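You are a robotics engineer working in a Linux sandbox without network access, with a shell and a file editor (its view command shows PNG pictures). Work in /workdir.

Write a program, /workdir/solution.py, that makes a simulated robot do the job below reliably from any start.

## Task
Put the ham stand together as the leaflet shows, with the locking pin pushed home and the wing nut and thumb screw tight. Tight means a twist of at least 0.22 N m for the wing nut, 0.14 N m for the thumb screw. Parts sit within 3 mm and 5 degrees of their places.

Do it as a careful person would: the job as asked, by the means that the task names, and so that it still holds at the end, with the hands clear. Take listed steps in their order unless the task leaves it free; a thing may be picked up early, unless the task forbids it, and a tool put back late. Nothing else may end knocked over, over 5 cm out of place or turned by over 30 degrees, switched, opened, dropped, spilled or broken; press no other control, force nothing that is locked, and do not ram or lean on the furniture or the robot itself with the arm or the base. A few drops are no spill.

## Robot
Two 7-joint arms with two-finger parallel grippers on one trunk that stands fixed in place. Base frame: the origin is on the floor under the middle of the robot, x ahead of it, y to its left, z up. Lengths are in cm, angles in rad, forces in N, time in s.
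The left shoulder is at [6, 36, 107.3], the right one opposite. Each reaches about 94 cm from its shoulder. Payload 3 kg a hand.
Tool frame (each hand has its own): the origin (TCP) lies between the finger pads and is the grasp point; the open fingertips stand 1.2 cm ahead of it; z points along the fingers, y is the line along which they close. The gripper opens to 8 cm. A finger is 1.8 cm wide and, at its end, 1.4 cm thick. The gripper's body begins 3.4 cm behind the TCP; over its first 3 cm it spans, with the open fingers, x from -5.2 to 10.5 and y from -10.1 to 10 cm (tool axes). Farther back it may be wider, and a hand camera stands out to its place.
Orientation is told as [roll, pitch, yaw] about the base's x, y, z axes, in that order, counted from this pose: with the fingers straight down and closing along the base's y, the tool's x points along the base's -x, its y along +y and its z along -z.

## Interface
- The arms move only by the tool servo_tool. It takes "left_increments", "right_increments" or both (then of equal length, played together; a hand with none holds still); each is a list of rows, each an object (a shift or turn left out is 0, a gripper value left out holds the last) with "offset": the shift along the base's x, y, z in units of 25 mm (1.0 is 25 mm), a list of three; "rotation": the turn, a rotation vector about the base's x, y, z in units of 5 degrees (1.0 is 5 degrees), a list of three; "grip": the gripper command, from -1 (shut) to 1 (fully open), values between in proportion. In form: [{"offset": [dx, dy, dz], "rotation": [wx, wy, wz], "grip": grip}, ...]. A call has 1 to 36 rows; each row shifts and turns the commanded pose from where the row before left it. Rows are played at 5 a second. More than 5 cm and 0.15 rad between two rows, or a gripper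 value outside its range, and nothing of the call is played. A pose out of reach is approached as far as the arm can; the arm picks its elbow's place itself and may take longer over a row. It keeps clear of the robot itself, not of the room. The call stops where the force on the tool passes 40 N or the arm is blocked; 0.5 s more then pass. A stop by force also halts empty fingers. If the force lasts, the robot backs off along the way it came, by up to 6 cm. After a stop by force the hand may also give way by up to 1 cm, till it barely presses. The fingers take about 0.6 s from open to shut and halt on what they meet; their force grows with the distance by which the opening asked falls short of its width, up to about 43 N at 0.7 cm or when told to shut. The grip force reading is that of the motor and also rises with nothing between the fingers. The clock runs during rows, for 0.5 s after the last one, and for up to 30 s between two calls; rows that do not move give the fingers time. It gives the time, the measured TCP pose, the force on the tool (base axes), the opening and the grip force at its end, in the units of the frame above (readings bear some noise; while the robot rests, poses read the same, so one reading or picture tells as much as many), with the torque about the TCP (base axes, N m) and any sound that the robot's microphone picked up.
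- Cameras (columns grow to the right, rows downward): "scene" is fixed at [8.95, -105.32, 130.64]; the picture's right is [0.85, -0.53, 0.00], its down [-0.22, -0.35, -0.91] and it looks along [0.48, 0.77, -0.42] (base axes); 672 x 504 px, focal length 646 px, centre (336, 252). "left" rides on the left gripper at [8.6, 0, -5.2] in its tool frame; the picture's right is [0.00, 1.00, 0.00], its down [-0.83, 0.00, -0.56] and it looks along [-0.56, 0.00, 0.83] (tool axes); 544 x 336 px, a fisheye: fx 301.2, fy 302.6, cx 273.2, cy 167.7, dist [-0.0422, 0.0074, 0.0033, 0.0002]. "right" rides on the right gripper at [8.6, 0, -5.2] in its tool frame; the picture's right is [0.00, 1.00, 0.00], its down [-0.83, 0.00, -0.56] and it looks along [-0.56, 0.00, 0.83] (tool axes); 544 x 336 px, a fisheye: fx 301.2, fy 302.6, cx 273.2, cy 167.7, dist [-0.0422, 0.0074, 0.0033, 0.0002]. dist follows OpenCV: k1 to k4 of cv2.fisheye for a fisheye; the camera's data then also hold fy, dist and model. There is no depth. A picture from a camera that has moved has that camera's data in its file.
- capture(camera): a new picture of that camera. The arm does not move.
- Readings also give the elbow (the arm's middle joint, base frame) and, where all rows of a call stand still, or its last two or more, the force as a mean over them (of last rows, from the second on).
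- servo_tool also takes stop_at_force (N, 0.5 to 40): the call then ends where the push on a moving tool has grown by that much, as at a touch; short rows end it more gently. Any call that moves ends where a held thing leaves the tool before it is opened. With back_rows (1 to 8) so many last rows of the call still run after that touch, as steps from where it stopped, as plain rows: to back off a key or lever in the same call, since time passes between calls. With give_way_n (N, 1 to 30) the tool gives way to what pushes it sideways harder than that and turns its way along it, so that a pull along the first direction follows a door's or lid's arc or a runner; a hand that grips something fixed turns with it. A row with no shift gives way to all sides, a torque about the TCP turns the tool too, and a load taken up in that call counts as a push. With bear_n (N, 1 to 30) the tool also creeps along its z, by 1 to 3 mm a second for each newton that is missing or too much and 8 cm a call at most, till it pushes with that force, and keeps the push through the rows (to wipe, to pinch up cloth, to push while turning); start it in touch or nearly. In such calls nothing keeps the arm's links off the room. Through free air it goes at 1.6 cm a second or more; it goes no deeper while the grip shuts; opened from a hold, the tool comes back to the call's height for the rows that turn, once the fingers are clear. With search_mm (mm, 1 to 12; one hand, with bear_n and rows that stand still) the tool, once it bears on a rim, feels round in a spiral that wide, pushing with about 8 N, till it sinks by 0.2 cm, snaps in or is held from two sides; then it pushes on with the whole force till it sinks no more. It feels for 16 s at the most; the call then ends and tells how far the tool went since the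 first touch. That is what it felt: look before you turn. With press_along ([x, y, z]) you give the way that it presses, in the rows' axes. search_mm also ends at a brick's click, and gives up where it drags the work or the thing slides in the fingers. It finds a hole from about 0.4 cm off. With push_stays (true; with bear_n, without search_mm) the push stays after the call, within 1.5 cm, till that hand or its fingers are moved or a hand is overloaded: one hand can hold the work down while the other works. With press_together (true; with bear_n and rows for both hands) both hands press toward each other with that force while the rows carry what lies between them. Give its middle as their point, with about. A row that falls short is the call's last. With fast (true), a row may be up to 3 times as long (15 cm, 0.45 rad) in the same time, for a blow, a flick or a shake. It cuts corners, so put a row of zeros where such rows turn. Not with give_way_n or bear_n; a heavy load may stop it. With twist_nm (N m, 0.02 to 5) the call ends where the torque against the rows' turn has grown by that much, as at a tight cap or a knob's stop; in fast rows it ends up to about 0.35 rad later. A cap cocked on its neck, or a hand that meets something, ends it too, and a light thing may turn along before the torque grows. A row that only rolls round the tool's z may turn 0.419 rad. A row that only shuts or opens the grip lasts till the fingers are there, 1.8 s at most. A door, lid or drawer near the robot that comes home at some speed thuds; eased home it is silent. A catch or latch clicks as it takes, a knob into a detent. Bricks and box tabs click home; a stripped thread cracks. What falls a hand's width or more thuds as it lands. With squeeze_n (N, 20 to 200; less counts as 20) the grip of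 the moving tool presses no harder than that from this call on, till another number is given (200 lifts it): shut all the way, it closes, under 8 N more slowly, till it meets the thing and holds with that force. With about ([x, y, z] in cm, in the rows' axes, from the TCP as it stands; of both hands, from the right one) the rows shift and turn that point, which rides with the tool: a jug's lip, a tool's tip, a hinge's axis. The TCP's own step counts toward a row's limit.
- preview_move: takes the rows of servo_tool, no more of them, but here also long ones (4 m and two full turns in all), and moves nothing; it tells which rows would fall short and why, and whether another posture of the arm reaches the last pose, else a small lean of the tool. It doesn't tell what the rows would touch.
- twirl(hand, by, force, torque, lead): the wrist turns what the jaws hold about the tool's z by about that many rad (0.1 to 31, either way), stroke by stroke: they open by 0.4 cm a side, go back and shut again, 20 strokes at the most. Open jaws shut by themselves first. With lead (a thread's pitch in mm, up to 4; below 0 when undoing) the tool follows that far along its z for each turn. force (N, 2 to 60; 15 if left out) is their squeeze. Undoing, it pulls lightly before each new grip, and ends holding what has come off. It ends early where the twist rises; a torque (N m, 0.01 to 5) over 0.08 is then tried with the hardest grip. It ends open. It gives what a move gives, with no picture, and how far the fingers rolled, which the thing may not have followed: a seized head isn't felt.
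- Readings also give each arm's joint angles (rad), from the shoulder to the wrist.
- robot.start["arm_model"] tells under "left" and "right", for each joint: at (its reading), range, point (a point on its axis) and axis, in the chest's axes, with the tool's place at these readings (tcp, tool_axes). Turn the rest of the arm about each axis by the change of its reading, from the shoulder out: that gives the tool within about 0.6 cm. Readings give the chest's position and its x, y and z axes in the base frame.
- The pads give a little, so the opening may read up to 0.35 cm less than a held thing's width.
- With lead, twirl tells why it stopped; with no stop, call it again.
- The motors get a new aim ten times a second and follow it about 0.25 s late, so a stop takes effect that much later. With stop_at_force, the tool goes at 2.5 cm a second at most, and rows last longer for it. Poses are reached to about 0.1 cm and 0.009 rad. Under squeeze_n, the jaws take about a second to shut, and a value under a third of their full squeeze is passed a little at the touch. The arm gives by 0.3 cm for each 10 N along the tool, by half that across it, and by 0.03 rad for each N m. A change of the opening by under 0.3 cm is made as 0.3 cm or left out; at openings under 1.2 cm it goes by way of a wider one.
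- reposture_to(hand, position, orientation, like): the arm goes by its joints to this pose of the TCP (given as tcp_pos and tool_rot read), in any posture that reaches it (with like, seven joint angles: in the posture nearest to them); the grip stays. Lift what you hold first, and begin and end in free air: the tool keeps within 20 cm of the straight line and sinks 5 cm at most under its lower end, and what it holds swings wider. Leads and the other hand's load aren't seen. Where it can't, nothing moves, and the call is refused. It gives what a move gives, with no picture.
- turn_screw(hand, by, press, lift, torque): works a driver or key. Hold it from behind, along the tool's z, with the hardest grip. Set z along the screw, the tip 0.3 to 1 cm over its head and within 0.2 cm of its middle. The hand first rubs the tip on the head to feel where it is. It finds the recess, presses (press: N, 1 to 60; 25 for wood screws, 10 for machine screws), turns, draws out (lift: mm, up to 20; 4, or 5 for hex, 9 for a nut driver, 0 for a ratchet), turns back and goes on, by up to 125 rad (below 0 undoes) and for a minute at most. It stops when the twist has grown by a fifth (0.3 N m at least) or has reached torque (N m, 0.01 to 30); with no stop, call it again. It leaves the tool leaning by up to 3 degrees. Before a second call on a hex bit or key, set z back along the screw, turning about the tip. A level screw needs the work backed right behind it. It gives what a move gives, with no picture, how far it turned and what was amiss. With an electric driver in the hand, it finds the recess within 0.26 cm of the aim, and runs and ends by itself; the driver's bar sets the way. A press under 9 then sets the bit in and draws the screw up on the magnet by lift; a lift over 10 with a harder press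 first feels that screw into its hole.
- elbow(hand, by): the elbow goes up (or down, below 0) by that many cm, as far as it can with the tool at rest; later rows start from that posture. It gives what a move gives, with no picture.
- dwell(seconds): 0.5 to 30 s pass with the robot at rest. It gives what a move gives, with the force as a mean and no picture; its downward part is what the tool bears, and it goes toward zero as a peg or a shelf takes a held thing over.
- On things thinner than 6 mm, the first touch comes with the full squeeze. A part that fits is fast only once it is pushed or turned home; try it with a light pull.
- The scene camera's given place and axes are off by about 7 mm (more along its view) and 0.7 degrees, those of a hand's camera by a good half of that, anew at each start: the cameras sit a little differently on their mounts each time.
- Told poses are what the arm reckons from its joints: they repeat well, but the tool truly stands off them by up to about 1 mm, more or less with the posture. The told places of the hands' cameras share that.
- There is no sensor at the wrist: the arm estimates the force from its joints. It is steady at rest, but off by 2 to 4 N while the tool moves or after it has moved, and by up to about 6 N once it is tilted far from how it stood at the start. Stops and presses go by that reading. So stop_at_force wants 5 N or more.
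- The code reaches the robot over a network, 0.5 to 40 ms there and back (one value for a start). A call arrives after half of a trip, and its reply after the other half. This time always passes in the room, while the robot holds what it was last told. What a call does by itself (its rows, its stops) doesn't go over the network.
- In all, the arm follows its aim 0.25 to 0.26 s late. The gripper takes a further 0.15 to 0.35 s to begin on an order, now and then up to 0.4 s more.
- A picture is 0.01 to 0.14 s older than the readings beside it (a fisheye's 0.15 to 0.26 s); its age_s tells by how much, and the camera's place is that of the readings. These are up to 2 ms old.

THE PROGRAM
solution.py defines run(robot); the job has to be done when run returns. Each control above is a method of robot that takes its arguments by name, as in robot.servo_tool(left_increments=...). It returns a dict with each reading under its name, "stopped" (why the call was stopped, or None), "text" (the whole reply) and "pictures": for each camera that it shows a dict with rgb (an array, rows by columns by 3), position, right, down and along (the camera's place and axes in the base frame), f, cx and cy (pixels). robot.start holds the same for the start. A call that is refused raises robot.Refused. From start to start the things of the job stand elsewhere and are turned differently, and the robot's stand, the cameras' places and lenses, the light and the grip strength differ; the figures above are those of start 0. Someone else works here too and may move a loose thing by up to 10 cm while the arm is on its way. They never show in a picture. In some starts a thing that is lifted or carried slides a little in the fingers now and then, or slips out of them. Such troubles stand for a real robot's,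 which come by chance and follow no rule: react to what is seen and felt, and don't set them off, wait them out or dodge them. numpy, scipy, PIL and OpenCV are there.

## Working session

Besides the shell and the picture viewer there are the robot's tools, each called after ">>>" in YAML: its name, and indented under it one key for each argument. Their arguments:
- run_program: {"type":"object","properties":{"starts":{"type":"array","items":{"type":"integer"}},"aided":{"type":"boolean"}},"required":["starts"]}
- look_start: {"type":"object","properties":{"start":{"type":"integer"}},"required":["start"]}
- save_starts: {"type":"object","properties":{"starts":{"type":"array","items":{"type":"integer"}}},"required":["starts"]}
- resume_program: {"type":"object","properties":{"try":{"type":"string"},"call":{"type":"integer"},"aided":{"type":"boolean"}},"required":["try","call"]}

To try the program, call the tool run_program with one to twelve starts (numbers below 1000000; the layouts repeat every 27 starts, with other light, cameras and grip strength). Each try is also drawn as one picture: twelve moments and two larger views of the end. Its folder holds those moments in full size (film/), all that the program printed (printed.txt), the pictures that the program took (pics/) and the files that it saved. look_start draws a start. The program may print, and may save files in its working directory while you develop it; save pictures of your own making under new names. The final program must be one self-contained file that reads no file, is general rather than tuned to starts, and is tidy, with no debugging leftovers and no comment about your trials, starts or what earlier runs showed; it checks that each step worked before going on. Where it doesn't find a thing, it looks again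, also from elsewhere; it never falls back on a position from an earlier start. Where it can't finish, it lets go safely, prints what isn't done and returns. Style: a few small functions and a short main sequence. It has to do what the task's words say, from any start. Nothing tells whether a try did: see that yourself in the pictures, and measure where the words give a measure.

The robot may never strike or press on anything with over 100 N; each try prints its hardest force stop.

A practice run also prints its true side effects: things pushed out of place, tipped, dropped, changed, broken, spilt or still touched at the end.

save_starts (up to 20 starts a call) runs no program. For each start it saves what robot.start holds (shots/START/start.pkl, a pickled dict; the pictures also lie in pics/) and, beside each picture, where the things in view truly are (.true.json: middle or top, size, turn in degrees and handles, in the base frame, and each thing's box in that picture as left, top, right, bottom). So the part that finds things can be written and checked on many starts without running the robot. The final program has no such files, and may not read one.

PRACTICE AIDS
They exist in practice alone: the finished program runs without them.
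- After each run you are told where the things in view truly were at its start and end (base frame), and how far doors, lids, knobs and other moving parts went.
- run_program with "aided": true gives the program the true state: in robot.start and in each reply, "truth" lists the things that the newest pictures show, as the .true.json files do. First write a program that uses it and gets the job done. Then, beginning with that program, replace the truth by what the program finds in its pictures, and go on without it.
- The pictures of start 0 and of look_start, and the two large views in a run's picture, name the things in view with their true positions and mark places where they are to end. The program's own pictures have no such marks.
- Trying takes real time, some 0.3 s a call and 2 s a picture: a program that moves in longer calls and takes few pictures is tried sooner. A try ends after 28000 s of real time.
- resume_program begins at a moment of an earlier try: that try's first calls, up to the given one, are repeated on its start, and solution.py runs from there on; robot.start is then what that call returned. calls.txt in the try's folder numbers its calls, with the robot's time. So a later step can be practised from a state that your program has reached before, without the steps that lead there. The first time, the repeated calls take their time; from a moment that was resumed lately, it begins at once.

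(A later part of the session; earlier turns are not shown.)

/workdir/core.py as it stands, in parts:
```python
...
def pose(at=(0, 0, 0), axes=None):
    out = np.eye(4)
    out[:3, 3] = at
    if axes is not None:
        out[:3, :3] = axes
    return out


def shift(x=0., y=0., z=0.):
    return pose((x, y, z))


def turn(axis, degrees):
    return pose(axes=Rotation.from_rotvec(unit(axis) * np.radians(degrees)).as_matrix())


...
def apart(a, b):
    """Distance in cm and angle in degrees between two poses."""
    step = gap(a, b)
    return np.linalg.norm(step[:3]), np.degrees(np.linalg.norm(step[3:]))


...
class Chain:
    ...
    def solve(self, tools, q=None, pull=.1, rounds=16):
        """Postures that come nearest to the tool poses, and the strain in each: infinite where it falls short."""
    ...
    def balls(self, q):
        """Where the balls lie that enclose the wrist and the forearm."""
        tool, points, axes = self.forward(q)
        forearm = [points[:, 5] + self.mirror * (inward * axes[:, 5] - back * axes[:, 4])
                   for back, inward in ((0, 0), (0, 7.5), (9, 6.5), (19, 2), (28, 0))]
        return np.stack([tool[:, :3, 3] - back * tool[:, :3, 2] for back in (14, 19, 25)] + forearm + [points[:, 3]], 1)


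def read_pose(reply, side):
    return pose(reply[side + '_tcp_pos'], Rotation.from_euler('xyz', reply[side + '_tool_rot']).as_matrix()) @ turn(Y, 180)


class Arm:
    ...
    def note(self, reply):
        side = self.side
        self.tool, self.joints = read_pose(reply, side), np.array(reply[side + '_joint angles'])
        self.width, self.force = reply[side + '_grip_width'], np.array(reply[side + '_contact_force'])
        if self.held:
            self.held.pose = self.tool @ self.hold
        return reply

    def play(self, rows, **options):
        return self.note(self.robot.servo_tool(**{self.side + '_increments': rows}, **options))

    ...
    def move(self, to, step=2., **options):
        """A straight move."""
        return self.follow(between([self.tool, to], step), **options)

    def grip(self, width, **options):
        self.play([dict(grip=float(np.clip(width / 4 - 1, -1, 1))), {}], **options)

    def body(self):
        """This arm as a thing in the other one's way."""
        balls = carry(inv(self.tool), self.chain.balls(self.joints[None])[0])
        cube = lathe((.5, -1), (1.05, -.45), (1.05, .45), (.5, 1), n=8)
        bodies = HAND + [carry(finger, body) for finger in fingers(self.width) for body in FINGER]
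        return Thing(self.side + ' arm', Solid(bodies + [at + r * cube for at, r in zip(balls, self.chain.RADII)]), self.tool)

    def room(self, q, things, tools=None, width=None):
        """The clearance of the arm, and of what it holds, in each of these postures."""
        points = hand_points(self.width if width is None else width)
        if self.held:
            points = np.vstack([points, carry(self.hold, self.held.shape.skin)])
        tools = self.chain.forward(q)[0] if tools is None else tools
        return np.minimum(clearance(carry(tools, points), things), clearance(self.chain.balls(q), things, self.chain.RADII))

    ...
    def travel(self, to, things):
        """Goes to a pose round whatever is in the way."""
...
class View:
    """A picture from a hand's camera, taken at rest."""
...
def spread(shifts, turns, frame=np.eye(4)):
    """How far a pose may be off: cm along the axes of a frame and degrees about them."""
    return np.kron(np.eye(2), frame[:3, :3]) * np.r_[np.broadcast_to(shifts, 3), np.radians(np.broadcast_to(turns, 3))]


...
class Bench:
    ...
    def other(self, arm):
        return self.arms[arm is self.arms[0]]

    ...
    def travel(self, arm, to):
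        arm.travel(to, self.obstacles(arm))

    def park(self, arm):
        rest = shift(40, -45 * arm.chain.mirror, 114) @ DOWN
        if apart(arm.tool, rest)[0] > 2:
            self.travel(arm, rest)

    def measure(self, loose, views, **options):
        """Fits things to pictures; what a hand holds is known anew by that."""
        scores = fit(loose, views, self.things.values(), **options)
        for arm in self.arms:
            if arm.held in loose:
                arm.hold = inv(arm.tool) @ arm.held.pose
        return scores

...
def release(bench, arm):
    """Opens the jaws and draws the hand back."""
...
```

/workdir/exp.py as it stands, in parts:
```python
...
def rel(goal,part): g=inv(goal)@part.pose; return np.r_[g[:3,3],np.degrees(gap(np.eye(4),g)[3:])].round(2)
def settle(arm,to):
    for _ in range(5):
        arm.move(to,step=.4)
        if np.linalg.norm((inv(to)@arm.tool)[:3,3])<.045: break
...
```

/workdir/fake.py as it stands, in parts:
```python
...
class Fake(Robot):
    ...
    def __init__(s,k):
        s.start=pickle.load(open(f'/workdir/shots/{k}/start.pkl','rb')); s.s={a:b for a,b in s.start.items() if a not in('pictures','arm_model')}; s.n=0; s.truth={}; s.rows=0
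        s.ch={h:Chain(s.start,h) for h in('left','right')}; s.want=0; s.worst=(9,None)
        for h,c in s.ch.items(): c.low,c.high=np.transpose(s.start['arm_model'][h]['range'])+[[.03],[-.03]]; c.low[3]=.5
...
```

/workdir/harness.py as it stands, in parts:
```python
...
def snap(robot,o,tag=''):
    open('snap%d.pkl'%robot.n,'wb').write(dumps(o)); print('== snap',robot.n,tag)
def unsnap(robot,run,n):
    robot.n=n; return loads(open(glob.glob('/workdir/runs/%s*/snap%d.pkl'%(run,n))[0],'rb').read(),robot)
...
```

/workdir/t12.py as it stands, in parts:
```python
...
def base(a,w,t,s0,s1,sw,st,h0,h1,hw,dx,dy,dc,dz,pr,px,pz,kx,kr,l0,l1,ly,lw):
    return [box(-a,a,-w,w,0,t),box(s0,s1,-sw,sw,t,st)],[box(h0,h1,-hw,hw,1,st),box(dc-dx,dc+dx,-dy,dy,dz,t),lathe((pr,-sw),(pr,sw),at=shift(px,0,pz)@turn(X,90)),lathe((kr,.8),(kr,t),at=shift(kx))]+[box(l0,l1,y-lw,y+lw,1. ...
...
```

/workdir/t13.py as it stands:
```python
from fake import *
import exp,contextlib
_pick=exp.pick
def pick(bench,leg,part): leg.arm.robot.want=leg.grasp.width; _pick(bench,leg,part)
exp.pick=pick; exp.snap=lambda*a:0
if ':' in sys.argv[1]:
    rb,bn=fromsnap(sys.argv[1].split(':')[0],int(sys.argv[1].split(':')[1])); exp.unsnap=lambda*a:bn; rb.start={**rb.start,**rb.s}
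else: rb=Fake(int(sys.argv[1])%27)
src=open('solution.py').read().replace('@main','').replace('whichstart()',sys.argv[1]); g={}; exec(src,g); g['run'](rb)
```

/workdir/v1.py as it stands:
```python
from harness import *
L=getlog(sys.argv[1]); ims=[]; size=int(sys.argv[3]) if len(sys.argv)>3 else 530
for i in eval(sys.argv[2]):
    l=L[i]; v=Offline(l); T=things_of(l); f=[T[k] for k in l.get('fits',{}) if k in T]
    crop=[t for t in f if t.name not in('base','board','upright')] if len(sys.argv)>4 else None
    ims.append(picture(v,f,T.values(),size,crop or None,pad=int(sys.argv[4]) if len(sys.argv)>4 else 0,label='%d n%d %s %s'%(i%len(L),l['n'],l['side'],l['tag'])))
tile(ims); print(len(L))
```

```bash
cd /workdir; cut -c1-250 runs/017*/printed.txt; python v1.py 017 "[4,5,6,7,9,10]" 530
```

```text
(np.float64(0.02449489742783588), np.float64(0.0))
 pick pin right [0.39] [-0.22  0.    0.02 -0.   -0.   -0.  ]
 held None 1.89 [0.31] [ 0.062 -0.044 -0.008  0.002  0.003  0.012]
 hover [0.29 0.44] [ 0.025 -0.002 -0.     0.     0.002  0.   ] [ 0.213 -0.042  0.009 -0.002 -0.001 -0.015]
 hover [0.31 0.46] [ 0.015  0.001 -0.    -0.     0.001 -0.   ] [ 0.116  0.074 -0.001 -0.    -0.     0.005]
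 hold 0.3522876350515227 [ 0.  0. -1.]
[0.432] [-0.085 -0.026 -0.     0.     0.006  0.001]
 pressed 3.0 [-1.1  0.6 -0.5] [-5.7  3.3 24.7] [ 0.01   0.    -0.01  -0.003 -0.005 -0.002]
 over [-0.06 -0.01  5.7  -0.11  0.2   0.19] [-7.  -4.   2.3]
5.25 [-0.06 -0.01  5.33  0.    0.32  0.19] [-10.5  -5.4   2.9] [-4.8  3.3 24.4] [ 72.96  -0.44 100.17]
4.80 [-0.09  0.02  4.93  0.    0.32  0.19] [-13.5  -5.4   1.3] [-4.5  3.3 24. ] [ 72.96  -0.44 100.17]
4.35 [-0.09  0.03  4.54  0.    0.32  0.19] [-14.3  -5.3   2.2] [-4.3  3.  24.3] [ 72.97  -0.44 100.17]
3.90 [-0.11  0.01  4.09 -0.05  0.32  0.29] [-11.9  -7.5   2.5] [-4.3  3.2 24. ] [ 72.97  -0.44 100.16]
3.45 [-0.1  -0.01  3.65 -0.17  0.32  0.29] [-11.4  -6.5   1.8] [-4.1  3.2 23.7] [ 72.97  -0.44 100.16]
3.00 [-0.08  0.    3.14  0.06  0.31  0.29] [-12.   -6.7   1. ] [-4.3  3.3 24.4] [ 72.98  -0.44 100.16]
2.55 [-0.09 -0.05  2.65 -0.05  0.32  0.29] [-11.9  -6.2   2.6] [-3.7  3.3 23. ] [ 72.98  -0.44 100.16]
2.10 [-0.11 -0.06  2.22 -0.11  0.31  0.39] [-12.3  -7.2   2. ] [-3.6  3.3 23.6] [ 72.99  -0.44 100.16]
1.65 [-0.12 -0.04  1.8  -0.05  0.32  0.29] [-15.4  -8.4   1.6] [-3.5  3.1 24.3] [ 72.99  -0.44 100.15]
1.20 [-0.13 -0.05  1.4   0.    0.43  0.39] [-12.7  -9.1   3.2] [-2.6  3.1 22.7] [ 73.    -0.45 100.16]
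0.75 [-0.09 -0.03  1.17  0.06  0.2   0.29] [-12.9  -8.3   1.7] [-3.1  3.  24.3] [ 73.    -0.45 100.16]
0.30 [-0.09 -0.03  1.15  0.06  0.2   0.29] [-12.3  -8.3   1.8] [-3.7  4.5 24.6] [ 73.01  -0.45 100.15]
-0.15 [-0.09 -0.03  1.13  0.06  0.2   0.29] [-11.6  -8.    1.4] [-3.2  4.5 24.2] [ 73.01  -0.45 100.15]
-0.60 [-0.1  -0.02  1.11  0.06  0.2   0.29] [-11.2  -7.9   1.5] [-3.1  4.5 23.3] [ 73.01  -0.45 100.15]
1.9
 after pin [0.169] [-0.03 -0.09  0.03 -0.21  0.    0.01]
== snap 117 pin
[0.234 0.392] [-0.01  0.   -0.26 -0.19 -0.45 90.22]
real 182s
11
```

View /tmp/a.png

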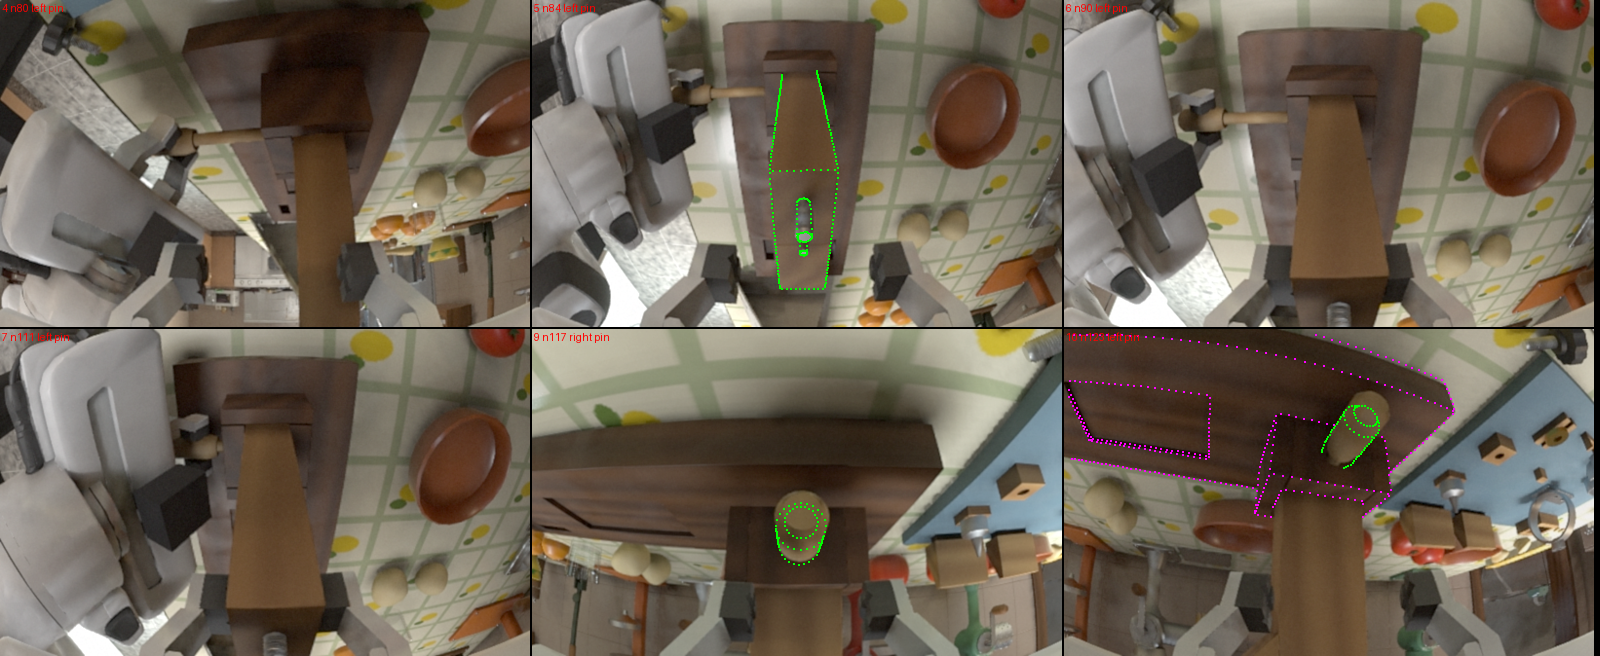

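```bash
cd /workdir; cat > solution.py <<'E'
import sys; sys.path.insert(0,'/workdir')
from exp import *
@main
def run(robot):
    bench=unsnap(robot,'017',117); CUR['bench']=bench; T=bench.things
    for a in bench.arms: a.note(robot.start); print(a.side,a.tool[:3,3],a.joints,a.chain.low,a.chain.high)
    L,R=bench.arms
    print(R.room(R.joints[None],[L.body()]))
    print((np.linalg.norm(R.chain.balls(R.joints[None])[0][:,None]-L.chain.balls(L.joints[None])[0],axis=2)-R.chain.RADII-R.chain.RADII[:,None]).round(1))
    print(robot.start['text'])
    for d in ((.2,0,0),(0,.2,0),(0,0,.2)):
        r=robot.preview_move(right_increments=[dict(offset=list(d))]*8); print({k:v for k,v in r.items() if k!='pictures'})
E
```

```text
(no output)
```

>>> resume_program:
  try: "017_start37"
  call: 106
  aided: true

```text
start 37: the program ran to its end; ended at 184 s after 3 calls; force stops 0; side effects: ham arm is still touched; ham pin is still touched; picture: runs/018_start37/film.png
truly, at the start (base frame, cm): ham stand base middle [72.8, -15.0, 83.5], turned -91.0 degrees; upright arm middle [80.0, 37.1, 92.4], turned -90.0 degrees; locking pin middle [65.7, 22.0, 83.2], turned -90.0 degrees; cradle block middle [81.4, 22.5, 83.6], turned -90.0 degrees; cradle block middle [81.4, 14.5, 83.6], turned -90.0 degrees; steel spike middle [74.5, 12.5, 82.9], turned -90.0 degrees; drip dish middle [63.7, 37.5, 82.4], turned -90.0 degrees; hoof collar middle [72.0, 31.5, 85.3], turned -90.0 degrees; brass washer middle [63.5, 16.2, 82.4], turned -90.0 degrees; wing nut middle [63.0, 27.5, 82.5], turned 0.0 degrees; thumb screw middle [58.0, 7.9, 81.5], turned -147.0 degrees; ham stand parts board middle [71.5, 27.0, 81.7], turned -90.0 degrees; coffee pot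 middle [69.0, 58.0, 90.0], turned -40.0 degrees; ball of churro dough middle [90.8, -24.7, 82.2], turned 180.0 degrees
truly, at the end (base frame, cm): ham stand base middle [72.8, -15.0, 83.5], turned -91.0 degrees; upright arm middle [73.0, -3.9, 92.0], turned -91.0 degrees; locking pin middle [69.8, -1.4, 85.1], turned -92.0 degrees; cradle block middle [81.4, 22.5, 83.6], turned -90.0 degrees; cradle block middle [81.4, 14.5, 83.6], turned -90.0 degrees; steel spike middle [74.5, 12.5, 82.9], turned -90.0 degrees; drip dish middle [63.7, 37.5, 82.4], turned -90.0 degrees; hoof collar middle [72.0, 31.5, 85.3], turned -90.0 degrees; brass washer middle [63.5, 16.2, 82.4], turned -90.0 degrees; wing nut middle [63.0, 27.5, 82.5], turned 0.0 degrees; thumb screw middle [58.0, 7.9, 81.5], turned -147.0 degrees; small clay dish middle [95.0, -5.0, 81.8], turned 180.0 degrees; ham stand parts board middle [71.5, 27.0, 81.7], turned -90.0 degrees; ripe tomato middle [89.7, 18.0, 82.4], turned -150.0 degrees; ripe tomato middle [95.2, 11.1, 82.5], turned 180.0 degrees; ball of churro dough middle [90.8, -24.7, 82.2], turned 180.0 degrees
ol turned by [0.227, 0.0, 0.14] rad about the base axes)', 'right hand would fall short': 'row 1, 2, 3, 4, 5, 6, 7, 8 (row 1: the arm would meet the other arm; short by 0.5 cm and 0.0 rad; no clear posture reaches the last pose from here; it does with the tool turned by [0.227, 0.0, 0.14] rad about the base axes)', 'truth': [{'name': 'ham stand base', 'centre': [72.8, -15.0, 83.5], 'size': [40.0, 15.0, 7.0], 'yaw': -91.0, 'tilt': 0, 'foot_top_z': [80.0, 87.0]}, {'name': 'upright arm', 'centre': [73.0, -3.9, 92.0], 'size': [9.7, 3.0, 22.1], 'yaw': -91.0, 'tilt': 0, 'foot_top_z': [81.0, 103.1]}, {'name': 'locking pin', 'centre': [69.8, -1.4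, 85.1], 'size': [2.0, 9.7, 2.0], 'yaw': -92.0, 'tilt': 2, 'foot_top_z': [84.0, 86.3]}, {'name': 'cradle block', 'centre': [81.4, 22.5, 83.6], 'size': [6.0, 2.6, 6.2], 'yaw': -90.0, 'tilt': 0, 'foot_top_z': [80.5, 86.7]}, {'name': 'cradle block', 'centre': [81.4, 14.5, 83.6], 'size': [6.0, 2.6, 6.2], 'yaw': -90.0, 'tilt': 0, 'foot_top_z': [80.5, 86.7]}, {'name': 'steel spike', 'centre': [74.5, 12.5, 82.9], 'size': [2.4, 2.4, 4.6], 'yaw': -90.0, 'tilt': 0, 'foot_top_z': [80.6, 85.2]}, {'name': 'drip dish', 'centre': [63.7, 37.5, 82.4], 'size': [11.0, 7.0, 2.0], 'yaw': -90.0, 'tilt': 0, 'foot_top_z': [81.4, 83.4]}, {'name': 'hoof collar', 'centre': [72.0, 31.5, 85.3], 'size': [9.5, 6.7, 7.9], 'yaw': -90.0, 'tilt': 0, 'foot_top_z': [81.4, 89.3]}, {'name': 'brass washer', 'centre': [63.5, 16.2, 82.4], 'size': [2.5, 2.5, 0.4], 'yaw': -90.0, 'tilt': 0, 'foot_top_z': [82.2, 82.6]}, {'name': 'wing nut', 'centre': [63.0, 27.5, 82.5], 'size': [4.0, 1.9, 2.3], 'yaw': 0.0, 'tilt': 0, 'foot_top_z': [81.4, 83.7]}, {'name': 'thumb screw', 'centre': [58.0, 7.9, 81.5], 'size': [3.0, 3.0, 4.2], 'yaw': -147.0, 'tilt': 94, 'foot_top_z': [79.4, 83.7]}, {'name': 'small clay dish', 'centre': [95.0, -5.0, 81.8], 'size': [14.2, 13.5, 3.7], 'yaw': 180.0, 'tilt': 0, 'foot_top_z': [80.0, 83.7]}, {'name': 'ham stand parts board', 'centre': [71.5, 27.0, 81.7], 'size': [35.0, 25.0, 3.4], 'yaw': -90.0, 'tilt': 0, 'foot_top_z': [80.0, 83.4]}, {'name': 'ripe tomato', 'centre': [89.7, 18.0, 82.4], 'size': [6.4, 6.4, 5.2], 'yaw': -150.0, 'tilt': 8, 'foot_top_z': [79.2, 85.6]}, {'name': 'ripe tomato', 'centre': [95.2, 11.1, 82.5], 'size': [6.4, 6.4, 5.2], 'yaw': 180.0, 'tilt': 6, 'foot_top_z': [79.5, 85.5]}, {'name': 'ball of churro dough', 'centre': [90.8, -24.7, 82.2], 'size': [5.8, 5.8, 5.0], 'yaw': 180.0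, 'tilt': 21, 'foot_top_z': [78.4, 86.0]}]}
real 1s
```

```bash
cd /workdir; cut -c1-700 runs/018*/printed.txt | head -24
```

```text
left [ 72.98  -0.44 100.15] [ 0.585  0.796 -0.147  1.066  0.106  1.281 -1.129] [-2.662 -1.628 -1.362  0.655 -1.962  0.324 -3.528] [2.662 1.628 1.362 2.887 1.962 2.974 1.957]
right [67.29 -1.32 85.41] [ 0.529  0.648 -0.04   1.834 -0.911  0.304  1.342] [-2.662 -1.628 -1.362  0.655 -1.962  0.324 -3.528] [2.662 1.628 1.362 2.887 1.962 2.974 1.957]
[-0.439]
[[ 8.  13.1 18.4 11.2 10.7 13.5 19.7 26.8 30.7]
 [ 7.7 12.2 16.9  8.9  7.8  9.9 16.  23.3 27.6]
 [ 7.8 11.1 14.8  5.9  4.   4.5 10.6 18.  23. ]
 [10.4 14.3 18.4 11.7  7.9 10.6 18.1 25.5 30. ]
 [17.1 20.9 25.  17.1 13.7 14.3 19.6 25.6 28. ]
 [18.2 20.8 23.5 15.8 10.9 10.  15.2 21.  24.1]
 [20.  21.  22.  15.5  9.3  7.4 12.7 18.4 23.3]
 [25.5 25.5 25.  19.7 13.5 10.6 14.6 19.2 24.5]
 [37.1 37.  36.3 31.1 25.  21.3 23.1 25.3 27.9]]
clock: 183.8
left_tcp_pos: [72.98, -0.44, 100.15]
left_tool_rot: [0.007, 0.0, -1.583]
left_contact_force: [-3.1, 3.0, 24.3]
left_mean force: [-2.82, 3.09, 23.5]
left_still pressing with: 25
left_wrist_torque: [0.25, 0.23, -0.24]
left_grip_width: 3.0
left_finger_force: 33.3
left_joint angles: [0.585, 0.796, -0.147, 1.066, 0.106, 1.281, -1.129]
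left_elbow: [30.19, 21.4, 123.6]
right_tcp_pos: [67.29, -1.32, 85.41]
```

```bash
cd /workdir
cat >> exp.py <<'E'
def truth(robot,name): return [(t['centre'],t['yaw'],t['tilt']) for k,t in robot.truth.items() if k[0]==name]
def roll(arm,deg,**k):
    n=int(abs(deg)/12)+1; r=arm.play([dict(rotation=list(arm.tool[:3,2]*deg/n/5))]*n,**k); return r
E
cat > solution.py <<'E'
import sys; sys.path.insert(0,'/workdir')
from exp import *
@main
def run(robot):
    bench=unsnap(robot,'016',171); CUR['bench']=bench; T=bench.things
    arm=bench.arms[0]; d=apart(arm.tool,read_pose(robot.start,'left')); print(d)
    if d[0]>.3: return
    for a in bench.arms: a.note(robot.start)
    part=arm.held; goal=T['upright'].pose@LEAFLET['wing nut'][2]@turn(Z,90); at=lambda z:goal@shift(z=z)@inv(arm.hold)
    if abs(rel(goal,part)[5])>90: goal=goal@turn(Z,180)
    def say(t,r): print(t,rel(goal,part),'w',arm.width,'F',arm.force,'T',r['left_wrist_torque'])
    settle(arm,at(1.55)); say('over',roll(arm,-35))
    say('bear',arm.play([{}]*8,bear_n=5)); View(arm); print(truth(robot,'wing nut'))
    for k in range(10):
        say('turn',roll(arm,80 if k==0 else 90,bear_n=5,twist_nm=.2))
        arm.grip(5.2); View(arm); print(truth(robot,'wing nut'))
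        r=roll(arm,-90); arm.grip(0,squeeze_n=30); say('shut',r)
E
```

```text
(no output)
```

>>> resume_program:
  try: "016_start37"
  call: 171
  aided: true

```text
start 37: the program ran to its end; ended at 366 s after 69 calls; force stops 0; side effects: ham nut is still touched; picture: runs/019_start37/film.png
truly, at the start (base frame, cm): ham stand base middle [72.8, -15.0, 83.5], turned -91.0 degrees; upright arm middle [80.0, 37.1, 92.4], turned -90.0 degrees; locking pin middle [65.7, 22.0, 83.2], turned -90.0 degrees; cradle block middle [81.4, 22.5, 83.6], turned -90.0 degrees; cradle block middle [81.4, 14.5, 83.6], turned -90.0 degrees; steel spike middle [74.5, 12.5, 82.9], turned -90.0 degrees; drip dish middle [63.7, 37.5, 82.4], turned -90.0 degrees; hoof collar middle [72.0, 31.5, 85.3], turned -90.0 degrees; brass washer middle [63.5, 16.2, 82.4], turned -90.0 degrees; wing nut middle [63.0, 27.5, 82.5], turned 0.0 degrees; thumb screw middle [58.0, 7.9, 81.5], turned -147.0 degrees; ham stand parts board middle [71.5, 27.0, 81.7], turned -90.0 degrees; coffee pot middle [69.0, 58.0, 90.0], turned -40.0 degrees; ball of churro dough middle [90.8, -24.7, 82.2], turned 180.0 degrees
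truly, at the end (base frame, cm): ham stand base middle [73.0, -15.0, 83.5], turned -91.0 degrees; upright arm middle [73.2, -3.8, 92.1], turned -91.0 degrees; locking pin middle [66.0, -1.3, 85.0], turned -92.0 degrees; cradle block middle [81.4, 22.5, 83.6], turned -90.0 degrees; cradle block middle [81.4, 14.5, 83.6], turned -90.0 degrees; steel spike middle [74.5, 12.5, 82.9], turned -90.0 degrees; drip dish middle [63.7, 37.5, 82.4], turned -90.0 degrees; hoof collar middle [73.0, -3.8, 105.0], turned -92.0 degrees; brass washer middle [73.1, -0.9, 101.7], turned -9.0 degrees; wing nut middle [73.1, -0.9, 103.5], turned 86.0 degrees; thumb screw middle [58.0, 7.9, 81.5], turned -147.0 degrees; small clay dish middle [95.0, -5.0, 81.8], turned 180.0 degrees; ripe tomato middle [89.7, 18.0, 82.4], turned -150.0 degrees; ripe tomato middle [95.2, 11.1, 82.5], turned 180.0 degrees; ham stand parts board middle [71.5, 27.0, 81.7], turned -90.0 degrees; ball of churro dough middle [90.8, -24.7, 82.2], turned 180.0 degrees
 T [0.02, -0.17, -0.02]
   [205 servo_tool] stopped in row 8 (left hand): the torque grew by the amount asked; the commanded pose is now the measured one
turn [  0.11   0.02   0.68   1.74   0.39 -66.18] w 1.47 F [-0.7  0.9  1.2] T [-0.27, -0.03, -0.01]
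[([73.2, -0.9, 103.7], 180.0, 1)]
shut [ 0.16 -0.05  0.68  1.29 -0.39 21.92] w 1.46 F [-1.1  0.6  0. ] T [0.07, -0.17, -0.08]
turn [  0.15  -0.01   0.68   2.21   0.27 -68.07] w 1.45 F [0.9 0.6 3.2] T [-0.29, 0.09, 0.15]
[([73.1, -0.9, 103.6], 44.0, 1)]
shut [ 0.19 -0.06  0.4   1.57 -0.99 21.39] w 1.53 F [-0.3  0.6  0.4] T [-0.01, -0.16, 0.03]
   [217 servo_tool] stopped in row 8 (left hand): the torque grew by the amount asked; the commanded pose is now the measured one
turn [  0.04   0.01   0.42   2.57   0.01 -65.82] w 1.52 F [3.1 1.  0.2] T [-0.16, -0.13, 0.06]
[([73.1, -1.0, 103.6], 1.0, 1)]
shut [ 0.26 -0.06  0.48  1.46 -1.01 21.8 ] w 3.75 F [-0.4  1.5 -0.2] T [0.14, -0.09, -0.05]
   [223 servo_tool] stopped in row 6 (left hand): the held thing left the tool; the commanded pose is now the measured one
turn [  0.22  -0.08   0.25   2.24  -0.86 -20.59] w 1.55 F [ 0.9 -0.1  0.6] T [-0.02, -0.01, -0.05]
[([73.4, -0.9, 103.6], -90.0, 0)]
   [227 servo_tool] left hand out of reach, approached as far as the arm can: row 5 (row 5: joint 7 at its end (1 is at the shoulder); short by 0.1 cm and 0.192 rad)
shut [ 0.27 -0.11  0.24  1.64 -1.26 22.31] w 1.55 F [-0.3  0.1 -0.3] T [0.04, -0.22, -0.04]
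   [229 servo_tool] stopped in row 8 (left hand): the torque grew by the amount asked; the commanded pose is now the measured one
turn [  0.11  -0.14   0.3    3.13   0.22 -62.94] w 1.53 F [4. 0. 1.] T [-0.18, -0.15, 0.02]
[([73.2, -0.9, 103.5], -176.0, 1)]
   [233 servo_tool] left hand out of reach, approached as far as the arm can: row 8 (row 8: joint 7 at its end (1 is at the shoulder); short by 0.1 cm and 0.087 rad)
shut [ 0.22 -0.11  0.28  2.39 -1.53 22.06] w 3.81 F [-0.2  1.3  0. ] T [-0.13, -0.21, -0.06]
   [235 servo_tool] stopped in row 6 (left hand): the held thing left the tool; the commanded pose is now the measured one
turn [  0.29  -0.11   0.03   3.2   -0.49 -33.8 ] w 1.59 F [ 2.7 -1.2  0.5] T [-0.17, -0.23, -0.02]
[([73.4, -0.9, 103.5], 78.0, 0)]
   [239 servo_tool] left hand out of reach, approached as far as the arm can: row 6 (row 6: joint 7 at its end (1 is at the shoulder); short by 0.0 cm and 0.192 rad)
shut [ 0.32 -0.19  0.08  2.12 -1.57 22.7 ] w 1.59 F [ 0.2 -0.1  0.8] T [-0.04, 0.03, -0.07]
real 196s
```

```bash
cd /workdir; cut -c1-250 runs/019*/printed.txt | head -44
```

```text
(np.float64(0.014142135623728137), np.float64(0.0))
   [177 servo_tool] left hand out of reach, approached as far as the arm can: row 2 (row 2: joint 7 at its end (1 is at the shoulder); short by 0.1 cm and 0.052 rad)
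over [ 0.02 -0.    1.52  0.02  0.06 20.15] w 3.86 F [-1.8  0.6 -0.4] T [0.12, -0.3, -0.02]
bear [ 0.03  0.01  0.92  0.12  0.2  20.2 ] w 3.86 F [ 0.  -0.2  4.7] T [0.06, -0.08, 0.11]
[([73.3, -0.9, 103.8], -161.0, 0)]
turn [ -0.01  -0.12   0.88   0.14  -0.24 -59.61] w 3.86 F [-0.3 -1.1  3.7] T [0.02, -0.15, 0.03]
[([73.4, -0.9, 103.8], 119.0, 0)]
   [185 servo_tool] left hand out of reach, approached as far as the arm can: row 8 (row 8: joint 7 at its end (1 is at the shoulder); short by 0.0 cm and 0.157 rad)
shut [ 0.07 -0.05  0.66 -0.16  0.44 21.23] w 1.58 F [-0.1  0.9 -1.3] T [-0.18, 0.08, -0.06]
   [187 servo_tool] stopped in row 8 (left hand): the torque grew by the amount asked; the commanded pose is now the measured one
turn [  0.1    0.03   0.76   0.55  -0.21 -66.48] w 1.47 F [-0.1  0.8 -0.4] T [-0.27, -0.08, -0.15]
[([73.2, -0.9, 103.8], 45.0, 1)]
shut [ 0.04  0.01  0.75  0.18  0.21 21.01] w 1.48 F [-0.3 -0.2  0.5] T [0.17, -0.06, 0.05]
   [193 servo_tool] stopped in row 8 (left hand): the torque grew by the amount asked; the commanded pose is now the measured one
turn [  0.04   0.06   0.76   1.28  -0.13 -68.02] w 1.46 F [0.6 0.3 0.2] T [-0.06, 0.05, 0.01]
[([73.2, -1.1, 103.8], -2.0, 1)]
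shut [ 0.08  0.04  0.76  0.74 -0.33 21.01] w 1.46 F [0.  0.  0.5] T [0.03, 0.02, -0.11]
   [199 servo_tool] stopped in row 8 (left hand): the torque grew by the amount asked; the commanded pose is now the measured one
turn [  0.08   0.03   0.74   1.49   0.17 -68.19] w 1.46 F [0.4 0.2 0.7] T [-0.03, 0.06, 0.0]
[([73.2, -0.9, 103.7], -137.0, 1)]
shut [ 0.16  0.01  0.68  1.12 -0.14 21.4 ] w 1.48 F [-1.5 -0.3 -0.2] T [0.02, -0.17, -0.02]
   [205 servo_tool] stopped in row 8 (left hand): the torque grew by the amount asked; the commanded pose is now the measured one
turn [  0.11   0.02   0.68   1.74   0.39 -66.18] w 1.47 F [-0.7  0.9  1.2] T [-0.27, -0.03, -0.01]
[([73.2, -0.9, 103.7], 180.0, 1)]
shut [ 0.16 -0.05  0.68  1.29 -0.39 21.92] w 1.46 F [-1.1  0.6  0. ] T [0.07, -0.17, -0.08]
turn [  0.15  -0.01   0.68   2.21   0.27 -68.07] w 1.45 F [0.9 0.6 3.2] T [-0.29, 0.09, 0.15]
[([73.1, -0.9, 103.6], 44.0, 1)]
shut [ 0.19 -0.06  0.4   1.57 -0.99 21.39] w 1.53 F [-0.3  0.6  0.4] T [-0.01, -0.16, 0.03]
   [217 servo_tool] stopped in row 8 (left hand): the torque grew by the amount asked; the commanded pose is now the measured one
turn [  0.04   0.01   0.42   2.57   0.01 -65.82] w 1.52 F [3.1 1.  0.2] T [-0.16, -0.13, 0.06]
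[([73.1, -1.0, 103.6], 1.0, 1)]
shut [ 0.26 -0.06  0.48  1.46 -1.01 21.8 ] w 3.75 F [-0.4  1.5 -0.2] T [0.14, -0.09, -0.05]
   [223 servo_tool] stopped in row 6 (left hand): the held thing left the tool; the commanded pose is now the measured one
turn [  0.22  -0.08   0.25   2.24  -0.86 -20.59] w 1.55 F [ 0.9 -0.1  0.6] T [-0.02, -0.01, -0.05]
[([73.4, -0.9, 103.6], -90.0, 0)]
   [227 servo_tool] left hand out of reach, approached as far as the arm can: row 5 (row 5: joint 7 at its end (1 is at the shoulder); short by 0.1 cm and 0.192 rad)
shut [ 0.27 -0.11  0.24  1.64 -1.26 22.31] w 1.55 F [-0.3  0.1 -0.3] T [0.04, -0.22, -0.04]
   [229 servo_tool] stopped in row 8 (left hand): the torque grew by the amount asked; the commanded pose is now the measured one
turn [  0.11  -0.14   0.3    3.13   0.22 -62.94] w 1.53 F [4. 0. 1.] T [-0.18, -0.15, 0.02]
[([73.2, -0.9, 103.5], -176.0, 1)]
   [233 servo_tool] left hand out of reach, approached as far as the arm can: row 8 (row 8: joint 7 at its end (1 is at the shoulder); short by 0.1 cm and 0.087 rad)
shut [ 0.22 -0.11  0.28  2.39 -1.53 22.06] w 3.81 F [-0.2  1.3  0. ] T [-0.13, -0.21, -0.06]
   [235 servo_tool] stopped in row 6 (left hand): the held thing left the tool; the commanded pose is now the measured one
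turn [  0.29  -0.11   0.03   3.2   -0.49 -33.8 ] w 1.59 F [ 2.7 -1.2  0.5] T [-0.17, -0.23, -0.02]
```

```bash
cd /workdir
cat >> exp.py <<'E'
def turner(bench,axis,yaws,half,part):
    best=[]
    for arm in bench.arms:
        for yaw in yaws:
            tools=np.array([axis@turn(Z,yaw+a)@DOWN for a in (half,0,-half)]); q,c=arm.chain.solve(tools[1:2]); q,c=arm.chain.solve(tools,q[0],pull=0)
            best.append((c.max(),arm.side,yaw,arm))
    best.sort(key=lambda b:b[:3]); print([b[:3] for b in best[:3]]); return best[0][3],best[0][2]
E
cat > solution.py <<'E'
import sys; sys.path.insert(0,'/workdir')
from exp import *
@main
def run(robot):
    bench=unsnap(robot,'016',171); CUR['bench']=bench; T=bench.things
    arm=bench.arms[0]
    for a in bench.arms: a.note(robot.start)
    part=arm.held; goal=T['upright'].pose@LEAFLET['wing nut'][2]@turn(Z,90); at=lambda z:goal@shift(z=z)@inv(arm.hold)
    if abs(rel(goal,part)[5])>90: goal=goal@turn(Z,180)
    def say(t,r): print(t,rel(goal,part),'w',arm.width,'F',arm.force,'T',r[arm.side+'_wrist_torque'])
    settle(arm,at(1.55)); say('bear',arm.play([{}]*8,bear_n=5)); p=part.pose
    release(bench,arm); View(arm); print(truth(robot,'wing nut'))
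    seatp=T['upright'].pose@LEAFLET['wing nut'][2]
    arm,yaw=turner(bench,seatp@shift(z=2.5),[180],45,part); bench.park(bench.other(arm)); arm.grip(5.4)
    tool=lambda h,a:seatp@shift(z=2+h)@turn(Z,yaw+a)@DOWN
    bench.travel(arm,tool(4.5,45)); b=T['upright'].pose
    print(bench.measure({T['upright']:spread((.2,.2,.1),.7),part:spread(.2,3)},[View(arm)]),gap(b,T['upright'].pose),rel(seatp,part)); seatp=T['upright'].pose@LEAFLET['wing nut'][2]
    h=.9
    for k in range(40):
        arm.move(tool(h,45)); arm.grip(0,squeeze_n=30); w=arm.width; t0=robot.last[arm.side+'_wrist_torque'][2]; h=max(0,h-.034)
        st=arm.move(tool(h-.05,-45),twist_nm=.2); print(k,w,arm.width,gap(tool(h,-45),arm.tool).round(2),arm.force,t0,robot.last[arm.side+'_wrist_torque'][2])
        if st and 'torque' in st and h<.4: break
        arm.grip(5.4)
        if k%4==0: View(arm); print(truth(robot,'wing nut'))
    View(arm); print(truth(robot,'wing nut')); snap(robot,bench,'tight')
E
python t13.py 016:171 | cut -c1-150 | head -8
```

```text
bear [ 0.   -0.    1.55  0.    0.   -0.  ] w 3.86 F [0. 0. 0.] T [0.0, 0.0, 0.0]
[]
[(np.float64(0.03905379495141982), 'right', 180), (np.float64(inf), 'left', 180)]
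[0.5 0.5] [0. 0. 0. 0. 0. 0.] [ -0.    -0.     1.55   0.     0.   -90.  ]Traceback (most recent call last):
  File "/workdir/t13.py", line 9, in <module>
    src=open('solution.py').read().replace('@main','').replace('whichstart()',sys.argv[1]); g={}; exec(src,g); g['run'](rb)
                                                                                                               ~~~~~~~~^^^^
  File "<string>", line 20, in run
  File "/workdir/harness.py", line 15, in __getattr__
    f=getattr(s.r,k)
              ^^^
  File "/workdir/harness.py", line 15, in __getattr__
    f=getattr(s.r,k)
              ^^^
  File "/workdir/harness.py", line 15, in __getattr__
    f=getattr(s.r,k)
              ^^^
  [Previous line repeated 995 more times]
RecursionError: maximum recursion depth exceeded
```

```bash
cd /workdir; sed -i "s/s.n=0; s.truth={}; s.rows=0/s.n=0; s.truth={}; s.rows=0; s.last=s.s/" fake.py; cat >> fake.py <<'E'
Fake.twirl=lambda s,**k:dict(s.s,stopped=None,text='')
E
python t13.py 016:171 | cut -c1-150 | tail -3
```

```text
38 0.0 0.0 [-0.   -0.   -0.05  0.   -0.    0.  ] [0. 0. 0.] 0.0 0.0
39 0.0 0.0 [-0.   -0.   -0.05  0.   -0.    0.  ] [0. 0. 0.] 0.0 0.0
[]
```

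>>> resume_program:
  try: "016_start37"
  call: 171
  aided: true

```text
start 37: the program ran to its end; ended at 442 s after 84 calls; force stops 0; side effects: ham nut is still touched; picture: runs/020_start37/film.png
truly, at the start (base frame, cm): ham stand base middle [72.8, -15.0, 83.5], turned -91.0 degrees; upright arm middle [80.0, 37.1, 92.4], turned -90.0 degrees; locking pin middle [65.7, 22.0, 83.2], turned -90.0 degrees; cradle block middle [81.4, 22.5, 83.6], turned -90.0 degrees; cradle block middle [81.4, 14.5, 83.6], turned -90.0 degrees; steel spike middle [74.5, 12.5, 82.9], turned -90.0 degrees; drip dish middle [63.7, 37.5, 82.4], turned -90.0 degrees; hoof collar middle [72.0, 31.5, 85.3], turned -90.0 degrees; brass washer middle [63.5, 16.2, 82.4], turned -90.0 degrees; wing nut middle [63.0, 27.5, 82.5], turned 0.0 degrees; thumb screw middle [58.0, 7.9, 81.5], turned -147.0 degrees; ham stand parts board middle [71.5, 27.0, 81.7], turned -90.0 degrees; coffee pot middle [69.0, 58.0, 90.0], turned -40.0 degrees; ball of churro dough middle [90.8, -24.7, 82.2], turned 180.0 degrees
truly, at the end (base frame, cm): ham stand base middle [73.0, -15.0, 83.5], turned -91.0 degrees; upright arm middle [73.3, -3.9, 92.0], turned -91.0 degrees; locking pin middle [66.0, -1.3, 85.0], turned -92.0 degrees; cradle block middle [81.4, 22.5, 83.6], turned -90.0 degrees; cradle block middle [81.4, 14.5, 83.6], turned -90.0 degrees; steel spike middle [74.5, 12.5, 82.9], turned -90.0 degrees; drip dish middle [63.7, 37.5, 82.4], turned -90.0 degrees; hoof collar middle [73.3, -3.9, 104.9], turned -90.0 degrees; brass washer middle [73.3, -1.0, 101.7], turned -3.0 degrees; wing nut middle [73.3, -1.0, 103.4], turned -159.0 degrees; thumb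 screw middle [58.0, 7.9, 81.5], turned -147.0 degrees; small clay dish middle [95.0, -5.0, 81.8], turned 180.0 degrees; ripe tomato middle [89.7, 18.0, 82.4], turned -150.0 degrees; ripe tomato middle [95.2, 11.1, 82.5], turned 180.0 degrees; ball of churro dough middle [90.8, -24.7, 82.2], turned 180.0 degrees; ham stand parts board middle [71.5, 27.0, 81.7], turned -90.0 degrees
bear [-0.   -0.05  0.83  0.2   0.08  0.21] w 3.86 F [-0.9  1.3  5.3] T [-0.07, -0.02, 0.14]
[([73.4, -0.9, 103.8], 179.0, 0)]
[(np.float64(0.03905379495141982), 'right', 180), (np.float64(inf), 'left', 180)]
[0.437 0.581] [ 0.061  0.014 -0.007  0.005 -0.003  0.002] [  0.05  -0.01   0.77   0.68   0.73 -90.2 ]
0 1.4 1.4 [ 0.    0.01  0.03  0.   -0.   -0.  ] [2.4 1.4 4.3] -0.08 -0.2
[([73.4, -0.9, 103.8], 69.0, 0)]
1 1.41 1.41 [ 0.02 -0.01 -0.    0.   -0.   -0.  ] [-0.2  1.3  0.1] -0.2 -0.33
   [199 servo_tool] stopped in row 16 (right hand): the torque grew by the amount asked; the commanded pose is now the measured one
2 1.41 1.4 [-0.01  0.01  0.03 -0.    0.    0.06] [2.1 0.1 2.2] -0.18 -0.18
3 1.39 1.38 [ 0.   -0.01  0.1  -0.   -0.   -0.  ] [2.3 1.1 5. ] -0.18 -0.3
   [207 servo_tool] stopped in row 7 (right hand): the torque grew by the amount asked; the commanded pose is now the measured one
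4 1.46 1.45 [ 0.04  0.   -0.15 -0.01 -0.    1.14] [-3.   1.3 -1.7] -0.21 -0.25
[([73.4, -0.9, 103.7], 134.0, 0)]
5 1.52 1.51 [ 0.04 -0.02 -0.05 -0.    0.    0.  ] [2.3 1.5 0.2] -0.16 -0.26
6 3.87 3.87 [ 0.05 -0.02  0.07  0.   -0.   -0.  ] [1.8 2.2 4.2] -0.09 -0.22
   [221 servo_tool] stopped in row 3 (right hand): the torque grew by the amount asked; the commanded pose is now the measured one
7 1.5 1.5 [ 0.01  0.    0.03 -0.    0.    1.52] [-0.3 -0.8  0.3] -0.43 -0.22
8 1.5 1.5 [ 0.03 -0.03  0.04  0.   -0.   -0.  ] [-0.4  1.   6. ] -0.1 -0.23
[([73.4, -1.0, 103.6], -138.0, 0)]
9 3.86 3.86 [ 0.05 -0.01 -0.1  -0.    0.   -0.01] [1.4 1.3 2. ] -0.2 -0.17
10 1.5 1.5 [ 0.05 -0.03  0.04  0.    0.   -0.  ] [0.  1.1 4.4] -0.09 -0.04
11 3.87 3.87 [-0.04 -0.03 -0.04  0.   -0.   -0.  ] [0.5 1.5 0.4] -0.18 -0.2
   [243 servo_tool] stopped in row 3 (right hand): the torque grew by the amount asked; the commanded pose is now the measured one
12 1.51 1.51 [-0.09  0.01  0.01 -0.   -0.    1.46] [-0.3  0.2 -1.7] -0.28 -0.26
[([73.4, -0.9, 103.5], -56.0, 0)]
13 1.48 1.48 [ 0.   -0.03  0.03  0.   -0.    0.  ] [-0.5  0.5  4.1] -0.12 -0.23
   [253 servo_tool] stopped in row 4 (right hand): the torque grew by the amount asked; the commanded pose is now the measured one
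14 3.85 3.85 [-0.01 -0.01  0.11 -0.    0.    1.36] [1.7 1.4 0.8] -0.33 -0.29
[([73.3, -1.0, 103.4], -159.0, 0)]
== snap 255 tight
real 256s
```

```bash
cd /workdir; cut -c1-150 runs/020*/printed.txt | head -50
```

```text
bear [-0.   -0.05  0.83  0.2   0.08  0.21] w 3.86 F [-0.9  1.3  5.3] T [-0.07, -0.02, 0.14]
[([73.4, -0.9, 103.8], 179.0, 0)]
[(np.float64(0.03905379495141982), 'right', 180), (np.float64(inf), 'left', 180)]
[0.437 0.581] [ 0.061  0.014 -0.007  0.005 -0.003  0.002] [  0.05  -0.01   0.77   0.68   0.73 -90.2 ]
0 1.4 1.4 [ 0.    0.01  0.03  0.   -0.   -0.  ] [2.4 1.4 4.3] -0.08 -0.2
[([73.4, -0.9, 103.8], 69.0, 0)]
1 1.41 1.41 [ 0.02 -0.01 -0.    0.   -0.   -0.  ] [-0.2  1.3  0.1] -0.2 -0.33
   [199 servo_tool] stopped in row 16 (right hand): the torque grew by the amount asked; the commanded pose is now the measured one
2 1.41 1.4 [-0.01  0.01  0.03 -0.    0.    0.06] [2.1 0.1 2.2] -0.18 -0.18
3 1.39 1.38 [ 0.   -0.01  0.1  -0.   -0.   -0.  ] [2.3 1.1 5. ] -0.18 -0.3
   [207 servo_tool] stopped in row 7 (right hand): the torque grew by the amount asked; the commanded pose is now the measured one
4 1.46 1.45 [ 0.04  0.   -0.15 -0.01 -0.    1.14] [-3.   1.3 -1.7] -0.21 -0.25
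[([73.4, -0.9, 103.7], 134.0, 0)]
5 1.52 1.51 [ 0.04 -0.02 -0.05 -0.    0.    0.  ] [2.3 1.5 0.2] -0.16 -0.26
6 3.87 3.87 [ 0.05 -0.02  0.07  0.   -0.   -0.  ] [1.8 2.2 4.2] -0.09 -0.22
   [221 servo_tool] stopped in row 3 (right hand): the torque grew by the amount asked; the commanded pose is now the measured one
7 1.5 1.5 [ 0.01  0.    0.03 -0.    0.    1.52] [-0.3 -0.8  0.3] -0.43 -0.22
8 1.5 1.5 [ 0.03 -0.03  0.04  0.   -0.   -0.  ] [-0.4  1.   6. ] -0.1 -0.23
[([73.4, -1.0, 103.6], -138.0, 0)]
9 3.86 3.86 [ 0.05 -0.01 -0.1  -0.    0.   -0.01] [1.4 1.3 2. ] -0.2 -0.17
10 1.5 1.5 [ 0.05 -0.03  0.04  0.    0.   -0.  ] [0.  1.1 4.4] -0.09 -0.04
11 3.87 3.87 [-0.04 -0.03 -0.04  0.   -0.   -0.  ] [0.5 1.5 0.4] -0.18 -0.2
   [243 servo_tool] stopped in row 3 (right hand): the torque grew by the amount asked; the commanded pose is now the measured one
12 1.51 1.51 [-0.09  0.01  0.01 -0.   -0.    1.46] [-0.3  0.2 -1.7] -0.28 -0.26
[([73.4, -0.9, 103.5], -56.0, 0)]
13 1.48 1.48 [ 0.   -0.03  0.03  0.   -0.    0.  ] [-0.5  0.5  4.1] -0.12 -0.23
   [253 servo_tool] stopped in row 4 (right hand): the torque grew by the amount asked; the commanded pose is now the measured one
14 3.85 3.85 [-0.01 -0.01  0.11 -0.    0.    1.36] [1.7 1.4 0.8] -0.33 -0.29
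[([73.3, -1.0, 103.4], -159.0, 0)]
== snap 255 tight
real 256s
```

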